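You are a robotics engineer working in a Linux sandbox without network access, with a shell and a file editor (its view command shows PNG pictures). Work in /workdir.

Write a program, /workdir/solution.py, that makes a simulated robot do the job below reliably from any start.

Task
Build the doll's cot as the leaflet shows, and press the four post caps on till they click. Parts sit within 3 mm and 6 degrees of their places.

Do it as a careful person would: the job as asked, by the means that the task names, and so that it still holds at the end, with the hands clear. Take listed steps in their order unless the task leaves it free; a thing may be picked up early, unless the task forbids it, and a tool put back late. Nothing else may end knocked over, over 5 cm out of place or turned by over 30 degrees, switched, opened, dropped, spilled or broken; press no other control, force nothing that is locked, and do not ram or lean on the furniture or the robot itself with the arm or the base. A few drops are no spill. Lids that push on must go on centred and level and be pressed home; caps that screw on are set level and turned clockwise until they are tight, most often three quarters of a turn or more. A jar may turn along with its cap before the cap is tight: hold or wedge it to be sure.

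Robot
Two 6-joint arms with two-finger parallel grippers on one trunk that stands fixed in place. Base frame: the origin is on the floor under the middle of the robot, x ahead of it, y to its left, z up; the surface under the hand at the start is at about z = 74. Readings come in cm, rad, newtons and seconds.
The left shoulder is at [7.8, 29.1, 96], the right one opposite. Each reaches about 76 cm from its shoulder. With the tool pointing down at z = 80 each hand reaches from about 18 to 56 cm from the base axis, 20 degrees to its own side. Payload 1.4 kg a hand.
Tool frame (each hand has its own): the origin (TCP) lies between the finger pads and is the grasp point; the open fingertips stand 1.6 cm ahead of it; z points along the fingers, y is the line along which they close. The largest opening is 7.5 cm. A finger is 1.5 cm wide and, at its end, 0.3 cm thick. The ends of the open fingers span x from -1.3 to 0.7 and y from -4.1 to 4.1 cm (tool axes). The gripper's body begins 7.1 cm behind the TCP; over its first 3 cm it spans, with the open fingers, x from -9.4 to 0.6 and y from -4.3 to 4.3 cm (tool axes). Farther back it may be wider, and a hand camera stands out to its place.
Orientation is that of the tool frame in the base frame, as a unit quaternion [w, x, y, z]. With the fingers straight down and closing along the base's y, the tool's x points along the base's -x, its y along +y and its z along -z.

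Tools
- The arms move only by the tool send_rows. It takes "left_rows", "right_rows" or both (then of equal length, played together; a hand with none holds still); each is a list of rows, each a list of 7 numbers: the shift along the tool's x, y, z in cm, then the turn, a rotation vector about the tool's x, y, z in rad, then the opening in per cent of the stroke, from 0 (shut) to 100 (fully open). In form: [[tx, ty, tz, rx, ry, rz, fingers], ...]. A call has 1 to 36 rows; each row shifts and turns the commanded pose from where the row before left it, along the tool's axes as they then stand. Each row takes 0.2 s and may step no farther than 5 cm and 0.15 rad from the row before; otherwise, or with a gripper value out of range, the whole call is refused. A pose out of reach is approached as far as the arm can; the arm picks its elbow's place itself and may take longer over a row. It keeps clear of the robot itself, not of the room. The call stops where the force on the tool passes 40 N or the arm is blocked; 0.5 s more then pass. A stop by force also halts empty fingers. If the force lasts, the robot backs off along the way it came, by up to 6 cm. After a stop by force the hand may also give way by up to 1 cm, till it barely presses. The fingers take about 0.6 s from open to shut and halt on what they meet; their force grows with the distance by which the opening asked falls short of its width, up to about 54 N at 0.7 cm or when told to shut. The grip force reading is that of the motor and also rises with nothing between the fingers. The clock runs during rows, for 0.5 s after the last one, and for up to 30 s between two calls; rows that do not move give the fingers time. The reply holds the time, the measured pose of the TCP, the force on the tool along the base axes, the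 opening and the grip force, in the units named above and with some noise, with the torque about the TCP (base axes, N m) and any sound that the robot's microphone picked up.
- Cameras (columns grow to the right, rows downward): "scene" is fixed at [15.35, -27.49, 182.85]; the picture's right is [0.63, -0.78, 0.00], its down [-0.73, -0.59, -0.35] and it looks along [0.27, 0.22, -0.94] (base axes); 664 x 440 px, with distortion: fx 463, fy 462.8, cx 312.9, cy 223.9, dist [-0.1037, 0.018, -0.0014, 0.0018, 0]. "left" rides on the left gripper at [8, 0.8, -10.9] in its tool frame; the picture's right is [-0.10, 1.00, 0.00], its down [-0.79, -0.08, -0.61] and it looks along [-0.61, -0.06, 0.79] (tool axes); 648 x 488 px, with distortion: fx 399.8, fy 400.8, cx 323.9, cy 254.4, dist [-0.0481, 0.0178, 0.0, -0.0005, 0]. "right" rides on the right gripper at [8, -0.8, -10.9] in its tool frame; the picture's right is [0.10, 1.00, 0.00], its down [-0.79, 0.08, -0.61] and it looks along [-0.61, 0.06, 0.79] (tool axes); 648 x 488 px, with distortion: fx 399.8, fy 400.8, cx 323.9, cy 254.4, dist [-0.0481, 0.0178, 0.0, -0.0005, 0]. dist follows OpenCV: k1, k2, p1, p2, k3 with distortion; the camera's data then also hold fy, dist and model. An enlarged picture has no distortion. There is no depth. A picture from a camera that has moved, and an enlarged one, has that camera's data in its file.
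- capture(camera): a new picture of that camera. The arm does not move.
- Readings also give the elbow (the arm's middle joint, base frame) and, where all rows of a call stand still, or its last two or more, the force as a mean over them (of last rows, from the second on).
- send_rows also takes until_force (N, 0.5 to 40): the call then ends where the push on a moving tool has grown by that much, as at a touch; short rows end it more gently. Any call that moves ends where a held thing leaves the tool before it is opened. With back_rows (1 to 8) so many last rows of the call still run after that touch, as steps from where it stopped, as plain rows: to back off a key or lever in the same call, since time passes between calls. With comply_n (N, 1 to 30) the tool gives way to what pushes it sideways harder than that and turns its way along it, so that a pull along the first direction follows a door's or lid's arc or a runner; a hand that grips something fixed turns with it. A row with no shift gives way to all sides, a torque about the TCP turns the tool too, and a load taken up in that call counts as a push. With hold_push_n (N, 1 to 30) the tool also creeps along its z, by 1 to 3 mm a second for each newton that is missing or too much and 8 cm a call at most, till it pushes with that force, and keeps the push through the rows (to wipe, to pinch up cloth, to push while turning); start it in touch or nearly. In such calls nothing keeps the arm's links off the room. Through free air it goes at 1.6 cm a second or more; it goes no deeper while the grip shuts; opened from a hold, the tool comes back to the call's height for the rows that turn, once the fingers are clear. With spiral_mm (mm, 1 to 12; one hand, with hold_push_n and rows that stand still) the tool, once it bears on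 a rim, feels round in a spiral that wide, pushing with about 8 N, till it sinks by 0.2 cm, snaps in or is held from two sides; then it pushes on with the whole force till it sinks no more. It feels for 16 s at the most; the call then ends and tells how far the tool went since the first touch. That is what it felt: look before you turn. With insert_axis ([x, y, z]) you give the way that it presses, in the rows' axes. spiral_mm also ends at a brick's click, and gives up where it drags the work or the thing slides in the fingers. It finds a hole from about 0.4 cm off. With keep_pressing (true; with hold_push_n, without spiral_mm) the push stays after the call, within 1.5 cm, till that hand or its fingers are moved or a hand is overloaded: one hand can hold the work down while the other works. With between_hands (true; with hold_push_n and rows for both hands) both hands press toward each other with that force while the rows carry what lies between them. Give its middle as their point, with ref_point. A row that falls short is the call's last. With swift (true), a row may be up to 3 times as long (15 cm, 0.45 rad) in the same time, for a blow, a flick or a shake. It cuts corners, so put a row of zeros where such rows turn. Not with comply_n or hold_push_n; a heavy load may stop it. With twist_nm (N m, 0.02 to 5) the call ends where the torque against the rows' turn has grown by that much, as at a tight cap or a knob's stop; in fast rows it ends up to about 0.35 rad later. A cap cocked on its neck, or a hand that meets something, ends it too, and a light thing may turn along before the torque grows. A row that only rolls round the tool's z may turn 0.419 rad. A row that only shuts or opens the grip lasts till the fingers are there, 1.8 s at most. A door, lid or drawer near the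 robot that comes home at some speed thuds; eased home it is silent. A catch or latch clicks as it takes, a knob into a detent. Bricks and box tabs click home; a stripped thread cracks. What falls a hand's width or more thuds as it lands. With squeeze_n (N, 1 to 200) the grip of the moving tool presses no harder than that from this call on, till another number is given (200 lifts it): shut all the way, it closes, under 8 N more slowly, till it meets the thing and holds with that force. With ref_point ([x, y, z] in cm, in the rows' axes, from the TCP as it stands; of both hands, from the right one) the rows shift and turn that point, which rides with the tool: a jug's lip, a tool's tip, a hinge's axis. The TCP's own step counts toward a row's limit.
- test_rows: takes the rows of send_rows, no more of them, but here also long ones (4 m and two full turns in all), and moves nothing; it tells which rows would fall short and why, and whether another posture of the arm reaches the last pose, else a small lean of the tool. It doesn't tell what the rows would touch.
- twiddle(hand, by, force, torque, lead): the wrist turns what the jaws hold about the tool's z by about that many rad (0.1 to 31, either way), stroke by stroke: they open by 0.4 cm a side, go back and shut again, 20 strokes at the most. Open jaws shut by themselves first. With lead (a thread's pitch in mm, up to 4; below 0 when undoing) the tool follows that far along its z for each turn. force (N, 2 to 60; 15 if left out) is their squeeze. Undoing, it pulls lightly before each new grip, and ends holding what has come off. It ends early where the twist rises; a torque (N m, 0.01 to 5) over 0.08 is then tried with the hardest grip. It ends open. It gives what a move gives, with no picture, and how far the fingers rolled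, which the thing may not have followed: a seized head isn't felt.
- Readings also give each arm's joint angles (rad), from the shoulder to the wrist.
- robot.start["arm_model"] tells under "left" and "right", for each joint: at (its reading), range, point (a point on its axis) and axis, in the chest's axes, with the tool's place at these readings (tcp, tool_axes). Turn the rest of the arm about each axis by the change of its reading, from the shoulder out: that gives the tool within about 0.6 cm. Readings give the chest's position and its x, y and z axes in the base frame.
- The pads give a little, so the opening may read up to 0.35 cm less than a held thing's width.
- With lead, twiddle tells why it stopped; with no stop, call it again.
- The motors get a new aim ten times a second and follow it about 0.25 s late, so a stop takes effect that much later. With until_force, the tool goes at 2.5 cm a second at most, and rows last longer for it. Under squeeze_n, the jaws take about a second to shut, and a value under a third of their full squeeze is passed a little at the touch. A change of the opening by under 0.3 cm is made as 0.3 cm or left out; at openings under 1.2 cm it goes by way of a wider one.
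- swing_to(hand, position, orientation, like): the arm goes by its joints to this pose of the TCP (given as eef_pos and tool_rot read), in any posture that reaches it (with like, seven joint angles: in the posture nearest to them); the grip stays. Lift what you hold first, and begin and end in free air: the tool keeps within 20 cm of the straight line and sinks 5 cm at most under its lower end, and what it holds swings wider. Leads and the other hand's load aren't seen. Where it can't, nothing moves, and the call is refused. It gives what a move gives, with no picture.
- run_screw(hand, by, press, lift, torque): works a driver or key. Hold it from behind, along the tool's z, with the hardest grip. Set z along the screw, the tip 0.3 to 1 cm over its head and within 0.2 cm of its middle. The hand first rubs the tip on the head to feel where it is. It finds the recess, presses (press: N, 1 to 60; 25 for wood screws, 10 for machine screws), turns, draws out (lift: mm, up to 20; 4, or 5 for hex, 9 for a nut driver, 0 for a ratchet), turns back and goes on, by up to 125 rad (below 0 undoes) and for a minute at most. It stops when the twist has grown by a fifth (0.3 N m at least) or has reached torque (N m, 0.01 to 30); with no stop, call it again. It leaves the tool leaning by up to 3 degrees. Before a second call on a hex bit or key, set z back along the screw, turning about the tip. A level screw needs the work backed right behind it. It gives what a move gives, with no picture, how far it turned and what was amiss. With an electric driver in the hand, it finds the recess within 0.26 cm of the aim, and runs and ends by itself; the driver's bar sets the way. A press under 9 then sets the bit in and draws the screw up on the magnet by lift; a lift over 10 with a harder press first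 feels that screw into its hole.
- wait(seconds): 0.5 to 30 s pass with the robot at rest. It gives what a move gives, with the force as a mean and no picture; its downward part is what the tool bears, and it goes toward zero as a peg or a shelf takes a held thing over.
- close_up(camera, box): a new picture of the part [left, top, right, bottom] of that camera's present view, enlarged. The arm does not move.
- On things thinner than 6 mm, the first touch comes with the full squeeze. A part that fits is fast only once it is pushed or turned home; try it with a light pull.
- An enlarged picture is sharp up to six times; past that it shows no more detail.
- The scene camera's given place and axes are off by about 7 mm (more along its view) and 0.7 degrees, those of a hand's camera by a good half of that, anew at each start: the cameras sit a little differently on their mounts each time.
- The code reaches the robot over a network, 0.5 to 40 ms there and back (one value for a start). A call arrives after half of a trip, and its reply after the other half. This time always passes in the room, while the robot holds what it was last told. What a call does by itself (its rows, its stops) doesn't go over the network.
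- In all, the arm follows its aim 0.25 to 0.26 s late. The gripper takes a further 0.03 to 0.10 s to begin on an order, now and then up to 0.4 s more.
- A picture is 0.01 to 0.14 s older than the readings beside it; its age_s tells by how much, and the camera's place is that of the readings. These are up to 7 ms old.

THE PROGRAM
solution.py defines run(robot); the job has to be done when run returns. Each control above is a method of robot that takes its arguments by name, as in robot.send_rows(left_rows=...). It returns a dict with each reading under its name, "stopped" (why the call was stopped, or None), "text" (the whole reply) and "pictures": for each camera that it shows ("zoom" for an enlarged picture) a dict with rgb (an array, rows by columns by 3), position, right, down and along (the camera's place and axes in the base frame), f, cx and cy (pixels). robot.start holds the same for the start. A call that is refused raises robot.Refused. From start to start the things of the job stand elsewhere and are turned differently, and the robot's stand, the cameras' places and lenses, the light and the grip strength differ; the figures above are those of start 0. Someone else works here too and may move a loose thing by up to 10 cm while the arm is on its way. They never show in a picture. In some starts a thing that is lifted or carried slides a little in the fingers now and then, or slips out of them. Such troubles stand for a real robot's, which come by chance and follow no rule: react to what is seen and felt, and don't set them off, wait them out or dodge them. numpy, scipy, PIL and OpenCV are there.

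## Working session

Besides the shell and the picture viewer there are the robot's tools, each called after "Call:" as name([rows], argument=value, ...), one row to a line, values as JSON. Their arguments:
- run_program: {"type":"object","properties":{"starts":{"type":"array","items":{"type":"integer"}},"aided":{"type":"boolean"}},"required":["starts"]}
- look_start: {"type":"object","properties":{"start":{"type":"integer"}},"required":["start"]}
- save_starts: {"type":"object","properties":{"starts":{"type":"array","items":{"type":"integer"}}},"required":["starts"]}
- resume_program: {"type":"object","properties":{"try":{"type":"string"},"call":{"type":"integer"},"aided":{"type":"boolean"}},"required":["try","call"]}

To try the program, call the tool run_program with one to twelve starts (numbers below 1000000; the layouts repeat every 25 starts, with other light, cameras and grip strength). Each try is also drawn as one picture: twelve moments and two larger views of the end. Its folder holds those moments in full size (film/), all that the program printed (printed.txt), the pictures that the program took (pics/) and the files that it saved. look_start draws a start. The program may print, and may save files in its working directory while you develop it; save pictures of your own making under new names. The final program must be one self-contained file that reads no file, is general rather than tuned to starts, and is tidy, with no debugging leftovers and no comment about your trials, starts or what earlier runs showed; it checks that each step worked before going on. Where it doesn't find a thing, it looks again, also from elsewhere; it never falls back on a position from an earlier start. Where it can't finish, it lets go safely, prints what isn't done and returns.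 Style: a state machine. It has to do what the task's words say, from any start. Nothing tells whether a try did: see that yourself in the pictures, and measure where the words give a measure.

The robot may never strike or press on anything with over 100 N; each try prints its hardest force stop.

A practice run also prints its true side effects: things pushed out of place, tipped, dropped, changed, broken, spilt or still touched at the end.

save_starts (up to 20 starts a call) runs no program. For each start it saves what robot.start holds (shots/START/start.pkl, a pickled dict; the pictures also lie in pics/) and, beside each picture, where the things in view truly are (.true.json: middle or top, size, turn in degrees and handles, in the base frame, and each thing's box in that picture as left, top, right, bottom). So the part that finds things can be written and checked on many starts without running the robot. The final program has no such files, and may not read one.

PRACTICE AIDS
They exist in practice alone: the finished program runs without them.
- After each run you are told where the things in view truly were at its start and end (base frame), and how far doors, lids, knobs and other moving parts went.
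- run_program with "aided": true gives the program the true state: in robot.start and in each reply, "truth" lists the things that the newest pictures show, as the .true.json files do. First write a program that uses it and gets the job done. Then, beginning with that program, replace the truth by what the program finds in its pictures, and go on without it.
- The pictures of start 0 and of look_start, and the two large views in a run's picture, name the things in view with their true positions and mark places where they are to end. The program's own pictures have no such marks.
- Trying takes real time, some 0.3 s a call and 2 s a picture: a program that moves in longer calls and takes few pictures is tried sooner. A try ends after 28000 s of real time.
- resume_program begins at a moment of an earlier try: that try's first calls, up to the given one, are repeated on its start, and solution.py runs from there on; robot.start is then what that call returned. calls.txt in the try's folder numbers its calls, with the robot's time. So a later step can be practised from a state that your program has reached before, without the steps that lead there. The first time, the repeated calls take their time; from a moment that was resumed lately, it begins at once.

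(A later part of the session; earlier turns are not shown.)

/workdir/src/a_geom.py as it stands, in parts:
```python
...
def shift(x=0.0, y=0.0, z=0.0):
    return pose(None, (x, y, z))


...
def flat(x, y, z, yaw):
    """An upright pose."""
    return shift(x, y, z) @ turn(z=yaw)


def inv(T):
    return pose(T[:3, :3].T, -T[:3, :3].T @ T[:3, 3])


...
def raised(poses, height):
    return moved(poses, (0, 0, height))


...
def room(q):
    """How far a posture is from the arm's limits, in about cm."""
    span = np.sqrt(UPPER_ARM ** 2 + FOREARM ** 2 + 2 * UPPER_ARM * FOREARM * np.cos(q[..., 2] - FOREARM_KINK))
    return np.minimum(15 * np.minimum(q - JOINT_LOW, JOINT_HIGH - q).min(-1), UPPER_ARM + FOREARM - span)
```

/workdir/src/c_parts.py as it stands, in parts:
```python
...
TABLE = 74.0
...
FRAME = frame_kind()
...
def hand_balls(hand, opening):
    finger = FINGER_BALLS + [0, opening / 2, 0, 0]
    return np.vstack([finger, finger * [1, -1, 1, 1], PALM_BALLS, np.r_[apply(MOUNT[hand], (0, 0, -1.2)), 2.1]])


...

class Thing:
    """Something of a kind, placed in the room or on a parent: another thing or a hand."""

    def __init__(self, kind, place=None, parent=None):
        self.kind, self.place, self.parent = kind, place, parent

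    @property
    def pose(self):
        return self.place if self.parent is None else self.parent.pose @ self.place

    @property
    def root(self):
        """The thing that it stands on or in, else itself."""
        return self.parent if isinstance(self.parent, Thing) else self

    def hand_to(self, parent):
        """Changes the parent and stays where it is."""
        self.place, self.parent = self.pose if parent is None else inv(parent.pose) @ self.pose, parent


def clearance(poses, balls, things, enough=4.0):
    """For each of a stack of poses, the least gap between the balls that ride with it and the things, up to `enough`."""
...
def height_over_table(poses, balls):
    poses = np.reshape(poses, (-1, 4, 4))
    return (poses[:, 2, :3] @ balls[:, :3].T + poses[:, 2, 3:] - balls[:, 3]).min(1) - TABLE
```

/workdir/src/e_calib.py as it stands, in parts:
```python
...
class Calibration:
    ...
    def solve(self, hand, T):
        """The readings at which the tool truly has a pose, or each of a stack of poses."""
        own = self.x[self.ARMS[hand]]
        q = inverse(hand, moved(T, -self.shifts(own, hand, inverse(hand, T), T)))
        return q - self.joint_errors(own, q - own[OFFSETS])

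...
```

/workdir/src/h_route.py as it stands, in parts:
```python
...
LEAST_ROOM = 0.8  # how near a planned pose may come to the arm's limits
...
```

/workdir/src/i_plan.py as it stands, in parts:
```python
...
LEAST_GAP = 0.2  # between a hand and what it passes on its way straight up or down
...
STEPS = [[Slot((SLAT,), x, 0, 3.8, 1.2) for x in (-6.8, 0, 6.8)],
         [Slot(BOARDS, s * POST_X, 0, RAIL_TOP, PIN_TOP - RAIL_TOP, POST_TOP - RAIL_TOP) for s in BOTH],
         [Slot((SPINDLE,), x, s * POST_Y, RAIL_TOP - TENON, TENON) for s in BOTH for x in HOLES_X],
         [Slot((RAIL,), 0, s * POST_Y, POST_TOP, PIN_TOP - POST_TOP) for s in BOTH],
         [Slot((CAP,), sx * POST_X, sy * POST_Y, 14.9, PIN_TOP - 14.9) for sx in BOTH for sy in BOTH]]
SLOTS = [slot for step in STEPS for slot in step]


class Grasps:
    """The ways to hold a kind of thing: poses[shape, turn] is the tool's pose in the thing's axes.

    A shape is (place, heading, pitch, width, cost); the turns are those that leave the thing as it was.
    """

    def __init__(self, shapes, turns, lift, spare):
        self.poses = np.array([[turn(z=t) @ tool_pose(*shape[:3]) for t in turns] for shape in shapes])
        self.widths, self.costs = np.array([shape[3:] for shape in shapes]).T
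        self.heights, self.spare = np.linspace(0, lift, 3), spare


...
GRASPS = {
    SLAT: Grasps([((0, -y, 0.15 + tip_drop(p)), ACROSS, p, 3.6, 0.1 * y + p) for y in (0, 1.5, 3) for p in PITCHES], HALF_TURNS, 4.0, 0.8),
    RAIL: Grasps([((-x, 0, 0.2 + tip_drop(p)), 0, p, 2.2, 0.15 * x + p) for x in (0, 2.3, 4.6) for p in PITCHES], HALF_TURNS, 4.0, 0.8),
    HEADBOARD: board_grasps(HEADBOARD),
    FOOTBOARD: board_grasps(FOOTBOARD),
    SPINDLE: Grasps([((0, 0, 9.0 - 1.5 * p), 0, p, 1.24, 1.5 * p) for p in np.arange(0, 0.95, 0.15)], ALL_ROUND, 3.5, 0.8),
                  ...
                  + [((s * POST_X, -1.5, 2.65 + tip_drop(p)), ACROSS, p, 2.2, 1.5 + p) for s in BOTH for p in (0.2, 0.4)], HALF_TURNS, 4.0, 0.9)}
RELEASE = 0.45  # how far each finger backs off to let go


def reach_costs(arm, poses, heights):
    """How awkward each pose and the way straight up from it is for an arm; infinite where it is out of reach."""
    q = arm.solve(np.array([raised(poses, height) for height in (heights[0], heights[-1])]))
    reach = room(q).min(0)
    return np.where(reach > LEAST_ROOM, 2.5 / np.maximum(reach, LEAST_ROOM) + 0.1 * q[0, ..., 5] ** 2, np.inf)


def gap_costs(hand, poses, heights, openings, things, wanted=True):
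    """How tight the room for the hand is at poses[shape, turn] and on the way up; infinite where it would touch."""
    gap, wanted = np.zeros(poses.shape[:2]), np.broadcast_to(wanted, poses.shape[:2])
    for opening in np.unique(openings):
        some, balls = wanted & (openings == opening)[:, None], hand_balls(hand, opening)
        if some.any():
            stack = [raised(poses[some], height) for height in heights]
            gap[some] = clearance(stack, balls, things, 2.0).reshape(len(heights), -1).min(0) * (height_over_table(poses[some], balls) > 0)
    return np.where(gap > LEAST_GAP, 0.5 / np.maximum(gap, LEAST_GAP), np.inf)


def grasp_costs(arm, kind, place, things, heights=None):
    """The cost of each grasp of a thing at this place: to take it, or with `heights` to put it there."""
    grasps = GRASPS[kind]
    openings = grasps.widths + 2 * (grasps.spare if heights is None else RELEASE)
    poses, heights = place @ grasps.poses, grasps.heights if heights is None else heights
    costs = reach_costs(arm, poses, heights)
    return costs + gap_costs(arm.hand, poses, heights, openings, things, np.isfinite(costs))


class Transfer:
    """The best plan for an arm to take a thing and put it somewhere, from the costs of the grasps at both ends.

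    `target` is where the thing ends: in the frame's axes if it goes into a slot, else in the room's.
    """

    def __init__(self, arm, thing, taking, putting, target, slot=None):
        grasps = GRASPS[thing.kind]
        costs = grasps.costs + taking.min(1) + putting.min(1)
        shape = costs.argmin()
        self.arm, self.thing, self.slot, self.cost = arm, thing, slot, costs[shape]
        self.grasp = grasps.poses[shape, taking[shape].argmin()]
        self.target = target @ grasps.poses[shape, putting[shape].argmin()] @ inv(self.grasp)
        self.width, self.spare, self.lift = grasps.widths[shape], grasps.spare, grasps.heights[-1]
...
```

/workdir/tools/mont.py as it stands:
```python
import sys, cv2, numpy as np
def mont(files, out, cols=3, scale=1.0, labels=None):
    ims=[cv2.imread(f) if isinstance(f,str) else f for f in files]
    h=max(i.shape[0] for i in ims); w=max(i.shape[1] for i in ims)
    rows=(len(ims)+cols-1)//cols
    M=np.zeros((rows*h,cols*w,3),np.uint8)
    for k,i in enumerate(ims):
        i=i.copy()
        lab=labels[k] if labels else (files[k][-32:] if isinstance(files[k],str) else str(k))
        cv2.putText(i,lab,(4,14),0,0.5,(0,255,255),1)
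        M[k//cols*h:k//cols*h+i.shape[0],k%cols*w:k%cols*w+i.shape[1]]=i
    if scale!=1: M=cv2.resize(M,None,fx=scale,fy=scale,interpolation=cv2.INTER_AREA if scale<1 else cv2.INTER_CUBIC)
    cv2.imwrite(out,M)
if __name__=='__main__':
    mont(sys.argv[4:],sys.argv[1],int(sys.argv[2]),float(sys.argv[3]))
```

```bash
cd /workdir && cat exp/board.py; cat tools/dbg.py; cat /tmp/t10.py; cat tools/brief.py
```

```text
def cocked(x=0.0, y=0.0, roll=0.0, yaw=0.0):
    return shift(x, y - 5.75) @ turn(x=roll) @ turn(z=yaw) @ shift(y=5.75)

Job.askew = np.eye(4)
def aim_at(self, height):
    return raised(self.frame.pose @ self.plan.target @ self.askew, height) @ inv(self.plan.thing.place)
Job.aim_at = aim_at
def corners(self):
    return (apply(inv(self.frame.pose @ self.plan.target) @ self.plan.thing.pose, [(0, -5.75, 0), (0, 5.75, 0)]) - [0, 0, 8.5]).ravel()
_watch = Job.watch
def watch(self, arm, part):
    arm.set_opening(7.5); _watch(self, arm, part)
Job.watch = watch
TRIALS = [(0,0,0),(0,0,.2),(0,0,-.2),(0,.25,0),(0,-.25,0),(.25,.25,0),(-.25,-.25,0),(.25,0,0),(-.25,0,0),(0,0,0)]
def insert(self):
    plan = self.plan
    arm, part, entry = plan.arm, plan.thing, plan.slot.entries[-1]
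    self.sight_both()
    self.align(plan.slot.entries[0] + 0.6)
    inward = np.sign(inv(plan.target)[0, 3])
    for ea, eb, ey in TRIALS:
        err = cocked(ea, ey, 0, -(eb - ea) / 11.5)
        self.askew = err @ cocked(-0.55 * inward, .1, .06, 0)
        self.align(entry + 0.5)
        dbg("TRIAL", ea, eb, ey, inward, corners(self), truth_error(self.sight, part))
        for stop in (0.25, 0.0, -0.25):
            self.creep_to(entry + stop)
        corner = apply(part.place, (0, -5.75, 0))
        arm.press((0, 0, -2), corner)
        dbg("  R0", corners(self))
        axes = (self.frame.pose @ plan.target)[:3, :3]
        c0 = corners(self)
        for i in range(14):
            step = arm.solve(moved(arm.pose, axes @ (0.2 * inward, 0, 0))) - arm.solve(arm.pose)
            arm.send([arm.aim + step], still=1)
            c = corners(self)
            dbg("  S", c[:3], arm.reading("ft_force"))
            gone = (c[0] - c0[0]) * inward
            if c[2] < c0[2] - 0.22 or gone > 1.2 or 0.2 * (i + 1) - gone > 1.6:
                break
        dbg("  R1", corners(self), i)
        start, path = part.pose, []
        low = -0.69 + c0[2] - c[2]
        keys = np.array([(0, 0, 0, 0), (low / 2, -0.35, 0, 0), (low, -0.35, 0, 0), (low, -0.35, 0, .035), (low, -.35, 0, 0), (low - .1, -.35, 0, -.035), (low - .1, -.35, 0, 0), (low - .2, -.35, 0, .035), (low - .2, -.2, 0, 0)])
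        for a, b in zip(keys, keys[1:]):
            for k in np.linspace(a, b, 5)[1:]:
                path.append(raised(start @ cocked(0, *k[1:]), k[0]) @ inv(part.place))
        path = arm.solve(np.array(path))
        arm.follow(path[:8], free=False)
        dbg("  R1", corners(self), 0)
        arm.effort = np.array([0, 0, -2.5]), apply(part.place, (0, 5.75, 0))
        arm.follow(path[8:], still=1, free=False)
        dbg("  R1", corners(self), 0)
        self.askew = np.eye(4)
        self.calibration.doubt(self.calibration.FRAME, FRAME_NUDGED)
        self.calibration.doubt(self.calibration.HELD, [.1,.02,.1,.003,.03,.003])
        self.sight_both()
        dbg("  R2", corners(self), self.calibration.x[56:59], self.calibration.x[59:], truth_error(self.sight, part))
        arm.relax()
        arm.glide(raised(arm.pose, entry + 1.0 - self.offset()[2]), free=False)
        self.sight_both()
    arm = self.arms["right"] if arm.hand == "left" else self.arms["left"]
    self.rest(arm)
    R = self.link.robot
    for az in (-1.2, -0.8, -0.4, 0, 0.4, 0.8, 1.2):
        for q2 in (-0.3, -0.45, -0.6, -0.8):
            for q3, q4 in ((2.0, 1.0), (2.5, 0.6)):
                T = forward(arm.hand, np.array([az, q2, q3, q4, math.pi / 2, 0]))
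                r = R.test_rows(**{arm.hand + "_rows": [[*map(float, to_vec(inv(forward(arm.hand, arm.aim)) @ T)), 100]]})
                dbg("SELF", arm.hand, az, q2, q3, T[:3, 3].round(), r["text"][:260])
    return None
Job.insert = insert
del STEPS[0]
_init = Job.__init__
def init(self, robot):
    _init(self, robot)
    for k in BOARDS:
        GRASPS[k].costs[-9:] -= 0.9
Job.__init__ = init
END = lambda job: print(CALLS, PICS)
import cv2, numpy as np, pickle, json, sys, glob
sys.path.insert(0,'/workdir/tools')
from mont import mont
np.set_printoptions(precision=3,suppress=True,linewidth=170)
def load(*names):
    ns={}
    if not names: names=[f.split('/')[-1][:-3] for f in sorted(glob.glob('/workdir/src/*.py'))]
    [exec(compile(open(f'/workdir/src/{n}.py').read(),f'/workdir/src/{n}.py','exec'),ns) for n in names]
    return ns
def loadpic(path):
    d=json.load(open(path.replace('.png','.json'))); d['rgb']=cv2.imread(path)[:,:,::-1]; return d
def draw(ns,pic,scene,outlines=(),k=2,wire=True):
    im=cv2.resize(pic.rgb[:,:,::-1].astype(np.uint8),None,fx=k,fy=k,interpolation=cv2.INTER_CUBIC)
    P=lambda p:(int(round((p[0]+0.5)*k-0.5)),int(round((p[1]+0.5)*k-0.5)))
    if wire:
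      for body,T in scene:
        if not len(body.samples): continue
        pts=ns['apply'](T,body.samples[:,:3]); px=pic.project(pts); ok=pic.inside(px)&(pts[:,2]>1)
        n=body.samples[:,6:].reshape(-1,2,3)@T[:3,:3].T; fc=np.einsum('nij,nj->ni',n,pts)<0
        ok&=(fc[:,0]!=fc[:,1])|((n[:,0]*n[:,1]).sum(1)<0.8)
        d,_=ns['cast'](scene,ns['unit'](pts[ok])); vis=d>np.linalg.norm(pts[ok],axis=1)-0.1
        for p in px[ok][vis]: cv2.circle(im,P(p),1,(255,255,0),-1)
    for o in outlines:
        m=np.full(len(o.points),9.); m[o.found]=abs(o.misses(scene[o.index][1]))[o.found]
        px=pic.project(ns['apply'](scene[o.index][1],o.points))
        for p,e in zip(px,m): cv2.circle(im,P(p),1,(0,255,0) if e<1 else (0,0,255),-1)
    return im
import io
def loadjob(ns,path):
    u=pickle.Unpickler(open(path,'rb')); u.persistent_load=lambda k: None if k in("ROBOT","NONE") else ns['SLOTS'][k] if isinstance(k,int) else ns[k]
    return u.load()
def truth_of(s):
    th={}
    for c in ['scene','left','right']:
        for t in json.load(open(f'/workdir/shots/{s%25}/pics/000_{c}.true.json'))['things']: th[(t['name'],tuple(t['centre']))]=t
    return list(th.values())
def runpic(run,n):
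    fs=sorted(glob.glob(f'/workdir/runs/{run}/pics/*.png')); return fs[n]
def views_of(ns,d,cal):
    fs=[f for f in sorted(glob.glob(d+'/pics/*.png'),key=lambda f:int(f.split('/')[-1].split('_')[0])) if not f.split('/')[-1].startswith('000')]
    V=pickle.load(open(d+'/views.pk','rb'))
    def get(n):
        v=[v for v in V if v['pic']==n][0]
        w=ns['View'](cal,v['hand'],v['q'],v['opening'],ns['Picture'](loadpic(fs[n-1]),v['grey'])); w.truth=v['truth']; w.number=n; return w
    return get
def restore(ns,d,n,state=None):
    """job as it was just before picture n was used; the view"""
    V=pickle.load(open(d+'/views.pk','rb')); v=[v for v in V if v['pic']==n][0]
    fs=sorted(f for f in glob.glob(d+'/state_[0-9]*.pk') if int(f.split('/')[-1].split('_')[1])<v['call'])
    import os; fs.sort(key=os.path.getmtime)
    job,_,_=loadjob(ns,state or fs[-1]); job.calibration.x=v['x'].copy()
    if 'P' in v: job.calibration.P=v['P'].copy(); job.calibration.gripped=v['gripped']; job.link.readings=v['readings']
    else:
        T=ns['forward'](v['hand'],v['q']); x,y,z,w=ns['Rotation'].from_matrix(T[:3,:3]).as_quat()
        job.link.readings=dict(job.link.readings); job.link.readings.update({v['hand']+'_eef_pos':T[:3,3],v['hand']+'_tool_rot':[w,x,y,z]})
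    job.sight.frame.place=job.calibration.frame()
    for t in job.sight.kit:
        if isinstance(t.parent,ns['Arm']): t.place=job.calibration.held()
    return job,views_of(ns,d,job.calibration)(n)
def spyfits(ns):
    fits=[]; init=ns['Fit'].__init__
    def f(self,*a,**k):
        init(self,*a,**k); fits.append(self); print('   fit',self.count,self.hits,round(self.share,2),round(self.colour,2),round(self.support,2),self.x.round(2))
    ns['Fit'].__init__=f; return fits
import sys,time; sys.path.insert(0,'/workdir/tools')
from dbg import *
ns=load(); globals().update(ns)
L=pickle.load(open('/workdir/layouts.pk','rb'))
class R: start=pickle.load(open('/workdir/shots/0/start.pkl','rb'))
def mkjob(s):
    job=Job(R)
    for t,p in zip(job.sight.kit,L[s]): t.place=p
    job.calibration.put_frame(job.frame.place,.1)
    return job
if __name__=='__main__':
  F0=flat(0,0,74,0); A,B=STEPS[1]
  FREE={(slot,k):gap_costs('right',F0@slot.place@GRASPS[k].poses,slot.heights,GRASPS[k].widths+2*RELEASE,[Thing(FRAME,F0)]+[Thing(HEADBOARD,F0@o.place) for o in (A,B) if o is not slot]) for slot in (A,B) for k in BOARDS}
  for s in sorted(L):
    job=mkjob(s); kit=job.sight.kit; t0=time.time(); F=job.frame.pose
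    pts=np.vstack([apply(t.pose,t.kind.body.corners[t.kind.body.corners[:,2]<1])[:,:2] for t in kit if t.parent is None])
    hull=ConvexHull(pts).equations
    sites=np.array([flat(x,y,74,a) for x in np.arange(24,62,2.) for y in np.arange(-36,24,2.) for a in np.arange(12)*math.pi/12])
    legs=np.array([(sx*POST_X,sy*POST_Y,0,1) for sx in BOTH for sy in BOTH])
    P=(legs@sites.transpose(0,2,1))[...,:2]
    sites=sites[((P@hull[:,:2].T+hull[:,2]).max((1,2))<-0.5)]
    foot=np.array([(x,y,1.2,1.6) for x in np.linspace(-POST_X,POST_X,9) for y in np.linspace(-POST_Y,POST_Y,5)])
    fixed=[t for t in kit if t.kind in(STAND,RACK,LEAFLET,HEADBOARD,FOOTBOARD)]
    sites=np.vstack([F[None],sites[clearance(sites,foot,fixed)>1.5]])
    put={}; take={}
    for h,arm in job.arms.items():
      for k in BOARDS:
        t=[t for t in kit if t.kind is k][0]; g=GRASPS[k]
        take[h,k]=grasp_costs(arm,k,t.pose,job.sight.known(but=[t])).min(1)+g.costs
        for slot in (A,B):
            put[h,k,slot]=(reach_costs(arm,sites[:,None,None]@(slot.place@g.poses),slot.heights)+FREE[slot,k]).min(2)
    direct={(k,slot):np.min([(put[h,k,slot]+take[h,k]).min(1) for h in SIDE],0) for k in BOARDS for slot in (A,B)}
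    both=np.minimum(direct[HEADBOARD,A]+direct[FOOTBOARD,B],direct[HEADBOARD,B]+direct[FOOTBOARD,A])
    rel={(k,a):(put['right',k,a]+put['right',k,b]).min(1) for k in BOARDS for a,b in((A,B),(B,A))}
    relay=np.min([direct[k1,a]+rel[k1,a]+direct[k2,a] for k1,k2 in (BOARDS,BOARDS[::-1]) for a in (A,B)],0)
    anyput={(k,slot):np.min([put[h,k,slot].min(1) for h in SIDE],0) for k in BOARDS for slot in (A,B)}
    hand=np.minimum(anyput[HEADBOARD,A]+anyput[FOOTBOARD,B],anyput[HEADBOARD,B]+anyput[FOOTBOARD,A])
    d=np.linalg.norm(sites[:,:2,3]-F[:2,3],axis=1); a=abs(wrap(np.arctan2(sites[:,1,0],sites[:,0,0])-yaw_of(F),math.pi))
    out=f"{s:2d} n={len(sites):4d} takes {[int(np.isfinite(take[h,k]).sum()) for h in SIDE for k in BOARDS]}"
    for name,c in(('direct',both),('relay',relay),('handover',hand)):
        k=(c+.3*d+3*a).argmin()
        out+=f" | {name} "+(f"{np.isfinite(c).sum():4d} d={d[k]:2.0f} a={np.degrees(a[k]):2.0f} c={c[k]:4.1f}" if np.isfinite(c[k]) else "none                 ")
    print(out,flush=True)
"""brief.py DIR : one line for each part"""
import sys,re
for d in sys.argv[1:]:
    print(d); line=''
    for l in open(d+'/log.txt'):
        m=re.match(r'\[(\d+) p(\d+) \d+s\] (.*)',l)
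        if not m: 
            if 'Trouble:' in l or 'Error' in l: line+=' !!'+l.strip()[-70:]
            continue
        c,p,t=m.groups(); t=re.sub(r' +',' ',t).strip().replace('[ ','[')
        if t.startswith('== take') or t.startswith('== drag'):
            print(line); line=f'{c}/p{p} '+re.sub(r' at \[.*\]','',t[3:]).replace('take ','')+' :'
        elif t.startswith('== ') and t[3:] not in('grip','carry','insert','choose'): line+=' <'+t[3:]+'>'
        elif t.startswith('press'): line+=' P%.1f'%float(re.findall(r'-?[\d.]+',t)[2])
        elif t.startswith('home'): line+=' H%.2f'%float(re.findall(r'-?[\d.]+',t)[2])
        elif t.startswith('held'): e=re.search(r'ERR \(array\((\[.*\])\)',t); last=e and e.group(1).replace(' ',''); line+=' None' if 'None' in t[:22] else ''
        elif t.startswith('creep') and last: line+=' '+last; last=None
        elif t.startswith('placed'): line+=' placed'+t[t.find('(array')+7:].replace(' ','') if 'array' in t else ' placed'
        elif t.startswith(('TEXT','STOPPED','TROUBLE','NOTE')): line+=' '+t[:110]
    print(line)
```

View /workdir/start0/pics/000_scene.png

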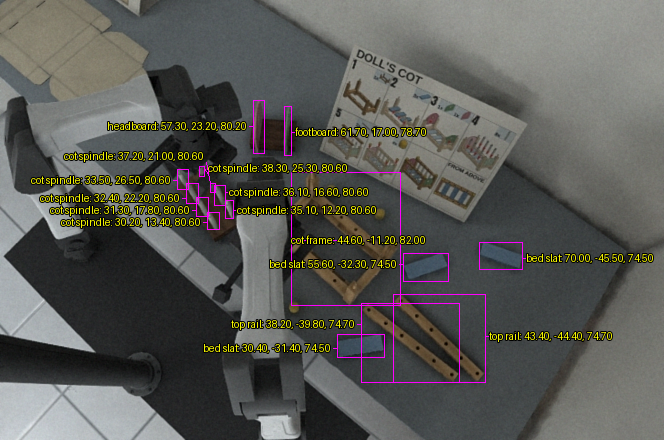

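```bash
cd /workdir && mkdir -p old && cp src/i_plan.py old/i_plan_v1.py && cp src/m_job.py old/m_job_v1.py && python3 - <<'EOF'
import re
s=open('src/i_plan.py').read()
head=s[:s.index('def reach_costs')]
head=head.replace('''SLOTS = [slot for step in STEPS for slot in step]
''','''SLOTS = [slot for step in STEPS for slot in step]


def built(site, step, but=None):
    """The cot at a site as it is when a step is done."""
    slots = SLOTS[:SLOTS.index(step[-1]) + 1]
    return [Thing(FRAME, site)] + [Thing(slot.kinds[0], site @ slot.place) for slot in slots if slot is not but]
''')
head=head.replace('''        self.widths, self.costs = np.array([shape[3:] for shape in shapes]).T
''','''        self.pitches, self.widths, self.costs = np.array([shape[2:] for shape in shapes]).T
''')
body='''def reach_costs(arm, poses, heights):
    """How awkward each pose and the way straight up from it is for an arm; infinite where it is out of reach."""
    q = arm.solve(np.array([raised(poses, height) for height in (heights[0], heights[-1])]))
    reach = room(q).min(0)
    return np.where(reach > LEAST_ROOM, 2.5 / np.maximum(reach, LEAST_ROOM) + 0.1 * q[0, ..., 5] ** 2, np.inf)


def gap_costs(hand, poses, heights, openings, things, wanted=True):
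    """How tight the room for the hand is at poses[shape, turn] and on the way up; infinite where it would touch."""
    gap, wanted = np.zeros(poses.shape[:2]), np.broadcast_to(wanted, poses.shape[:2])
    for opening in np.unique(openings):
        some, balls = wanted & (openings == opening)[:, None], hand_balls(hand, opening)
        if some.any():
            stack = [raised(poses[some], height) for height in heights]
            gap[some] = clearance(stack, balls, things, 2.0).reshape(len(heights), -1).min(0) * (height_over_table(poses[some], balls) > 0)
    return np.where(gap > LEAST_GAP, 0.5 / np.maximum(gap, LEAST_GAP), np.inf)


def grasp_costs(arm, kind, place, things, heights=None):
    """The cost of each grasp of a thing at this place: to take it, or with `heights` to put it there."""
    grasps = GRASPS[kind]
    openings = grasps.widths + 2 * (grasps.spare if heights is None else RELEASE)
    poses, heights = place @ grasps.poses, grasps.heights if heights is None else heights
    costs = reach_costs(arm, poses, heights)
    return costs + gap_costs(arm.hand, poses, heights, openings, things + BODY, np.isfinite(costs))


@functools.cache
def fitting_costs(hand, kind, slot):
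    """How tight each grasp is at a slot when the rest of its step is in place."""
    site, grasps, step = shift(z=TABLE), GRASPS[kind], next(step for step in STEPS if slot in step)
    return gap_costs(hand, site @ slot.place @ grasps.poses, slot.heights, grasps.widths + 2 * RELEASE, built(site, step, slot))


def passing_costs(kind):
    """The cost of passing a board from each shape of grasp to each other one: the hands have to lean apart."""
    grasps = GRASPS[kind]
    leans, apart = np.add.outer(grasps.pitches, grasps.pitches), -np.add.outer(grasps.poses[:, 0, 1, 3], grasps.poses[:, 0, 1, 3])
    return np.where((leans > 1.45) & (apart > 3.7), PASSING_COST, np.inf)


def flat_places(xs, ys, height, yaws):
    return np.array([flat(x, y, height, yaw) for x, y, yaw in itertools.product(xs, ys, yaws)])


class Errand:
    """The best way for an arm to take a thing and put it somewhere, from the costs of the grasps at both ends.

    `target` is where the thing ends: in the frame's axes if it goes into a slot, else in the room's.
    There the other arm takes it over if the errand has a `sequel`.
    """

    def __init__(self, arm, thing, taking, putting, target, slot=None):
        grasps = GRASPS[thing.kind]
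        costs = grasps.costs + taking.min(1) + putting.min(1)
        shape = costs.argmin()
        self.arm, self.thing, self.slot, self.cost, self.sequel = arm, thing, slot, costs[shape], None
        self.grasp = grasps.poses[shape, taking[shape].argmin()]
        self.target = target @ grasps.poses[shape, putting[shape].argmin()] @ inv(self.grasp)
        self.width, self.spare, self.lift = grasps.widths[shape], grasps.spare, grasps.heights[-1]


def cheapest(errands):
    return min((errand for errand in errands if errand and np.isfinite(errand.cost)), key=lambda errand: errand.cost, default=None)
'''
head=head.replace('''RELEASE = 0.45  # how far each finger backs off to let go
''','''RELEASE = 0.45  # how far each finger backs off to let go
PASSING_COST, RELAY_COST, DRAG_COST, HOPELESS = 8.0, 8.0, 14.0, 100.0
''')
open('src/i_plan.py','w').write(head+body)
s=open('src/c_parts.py').read()
print(s[s.index('TRUNK ='):s.index('class Thing')])
EOF
grep -n "SELF\|self" runs/023/*/log.txt 2>/dev/null | head -3; sed -n 1,60p exp/selfmap.py
```

```text
TRUNK = plain_kind("trunk", METAL, 8.0, 38.0, 27.0)
HAND = Kind("hand", METAL, PALM.solids,
            [block((-0.9 * (2.2 - z), 0.7), (-5, 5), (z, z + 1)) for z in np.arange(-7.4, 1)]
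            + [block((-9.5, 0.7), (-6, 6), (-12, -6.6)), column(-4.4, 0, (-28, -12), 4.5), block((0, 10.5), (-2.8, 2.8), (-14, -9.5))])
FOREARM_TUBE = Kind("forearm", METAL, PALM.solids, [column(0, 0, (-4, FOREARM + 4), 5.5)])



import re
def survey(self):
    for arm in self.arms.values():
        arm.find_aim(); self.rest(arm); arm.set_opening(0.6 if arm.hand == "left" else 2.4)
    R = self.link.robot
    def rows(arm, poses):
        last, out = forward(arm.hand, arm.aim), []
        for T in poses:
            out.append([*map(float, to_vec(inv(last) @ T)), arm.grip]); last = T
        return out
    def short(t):
        return "ok" if "every row" in t else re.findall(r"row \d+: [^;]*; short by [\d.]+ cm", t)
    L, A = self.arms["left"], self.arms["right"]
    for x in (30, 38):
      for p1, p2 in ((.45,.45),(.6,.6),(.7,.7),(.8,.8),(.9,.9),(1.05,1.05),(1.2,1.2),(1.2,.3),(1.2,.6),(1.05,.45)):
        l = [tool_pose((x, d, 96), -math.pi / 2, p1) for d in (16, 4, 4)]
        r = [tool_pose((x, -d, 96), math.pi / 2, p2) for d in (16, 16, -4)]
        t = R.test_rows(left_rows=rows(L, l), right_rows=rows(A, r))["text"]
        dbg("MEET", x, p1, p2, short(t))
    for az in (-1.0, -0.7, -0.5, -0.3, -0.1, 0.1, 0.4, 0.8):
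        for hand in ("right", "left"):
            arm = self.arms[hand]
            qs = [np.array([az, q2, 2.1, 1.0 - q2 - 0.3, math.pi / 2, 0]) for q2 in (0, -0.1, -0.2, -0.3, -0.4, -0.5, -0.6, -0.7, -0.8)]
            t = R.test_rows(**{hand + "_rows": rows(arm, [forward(hand, q) for q in qs])})["text"]
            dbg("ELBOW", hand, az, short(t)[:2])
    for hand in ("right", "left"):
        arm = self.arms[hand]
        for y in (-25, -15, -5, 5):
            for z in (78, 90, 100, 110):
                for pitch in (0, 0.6):
                    y1 = y * SIDE[hand]
                    ps = [tool_pose((x, y1, z), azimuth(hand, (22, y1)), pitch) for x in (34, 10)]
                    t = R.test_rows(**{hand + "_rows": rows(arm, ps)})["text"]
                    dbg("TRUNK", hand, y1, z, pitch, short(t)[:1])
    return None
Job.survey = survey
```

```bash
cd /workdir && f=$(find runs/023 -name log.txt | head -1); grep "TRUNK right" $f | cut -c1-170 | sed 's/\[[0-9]* p0 [0-9]*s\]//'
```

```text
find: ‘runs/023’: No such file or directory
```

```bash
cd /workdir && ls | head -50; ls runs | tail -8
```

```text
exp
layouts.pk
old
pics
runs
shots
solution.py
src
start0
tools
view
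021_start22
021_start5
021_start6
022_start15
022_start22
022_start5
022_start6
023_start5
```

```bash
cd /workdir && grep "TRUNK right" runs/023_start5/log.txt | cut -c1-170 | sed 's/\[[0-9]* p0 [0-9]*s\]//; s/row 2: //'
```

```text
 TRUNK right -25.0 78 0 ["the arm would meet the robot's body; short by 9.5 cm"]
 TRUNK right -25.0 78 0.6 ["the arm would meet the robot's body; short by 21.2 cm"]
 TRUNK right -25.0 90 0 ["the arm would meet the robot's body; short by 10.7 cm"]
 TRUNK right -25.0 90 0.6 ["the arm would meet the robot's body; short by 17.6 cm"]
 TRUNK right -25.0 100 0 ['joint 4 at its end (1 is at the shoulder); short by 3.6 cm']
 TRUNK right -25.0 100 0.6 ['joint 4 at its end (1 is at the shoulder); short by 2.4 cm']
 TRUNK right -25.0 110 0 ['row 1: joint 4 at its end (1 is at the shoulder); short by 12.6 cm']
 TRUNK right -25.0 110 0.6 ['joint 4 at its end (1 is at the shoulder); short by 5.8 cm']
 TRUNK right -15.0 78 0 ["the arm would meet the robot's body; short by 9.4 cm"]
 TRUNK right -15.0 78 0.6 ["the arm would meet the robot's body; short by 17.5 cm"]
 TRUNK right -15.0 90 0 o
 TRUNK right -15.0 90 0.6 ["the arm would meet the robot's body; short by 12.4 cm"]
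 TRUNK right -15.0 100 0 o
 TRUNK right -15.0 100 0.6 o
 TRUNK right -15.0 110 0 ['row 1: joint 4 at its end (1 is at the shoulder); short by 17.8 cm']
 TRUNK right -15.0 110 0.6 o
 TRUNK right -5.0 78 0 ["the arm would meet the robot's body; short by 9.9 cm"]
 TRUNK right -5.0 78 0.6 ["the arm would meet the robot's body; short by 14.7 cm"]
 TRUNK right -5.0 90 0 o
 TRUNK right -5.0 90 0.6 o
 TRUNK right -5.0 100 0 ['row 1: joint 4 at its end (1 is at the shoulder); short by 2.0 cm']
 TRUNK right -5.0 100 0.6 o
 TRUNK right -5.0 110 0 ['row 1: joint 4 at its end (1 is at the shoulder); short by 23.7 cm']
 TRUNK right -5.0 110 0.6 o
 TRUNK right 5.0 78 0 ["the arm would meet the robot's body; short by 10.2 cm"]
 TRUNK right 5.0 78 0.6 ["the arm would meet the robot's body; short by 13.1 cm"]
 TRUNK right 5.0 90 0 o
 TRUNK right 5.0 90 0.6 o
 TRUNK right 5.0 100 0 ['row 1: joint 4 at its end (1 is at the shoulder); short by 10.5 cm']
 TRUNK right 5.0 100 0.6 o
 TRUNK right 5.0 110 0 ['row 1: joint 4 at its end (1 is at the shoulder); short by 29.9 cm']
 TRUNK right 5.0 110 0.6 o
```

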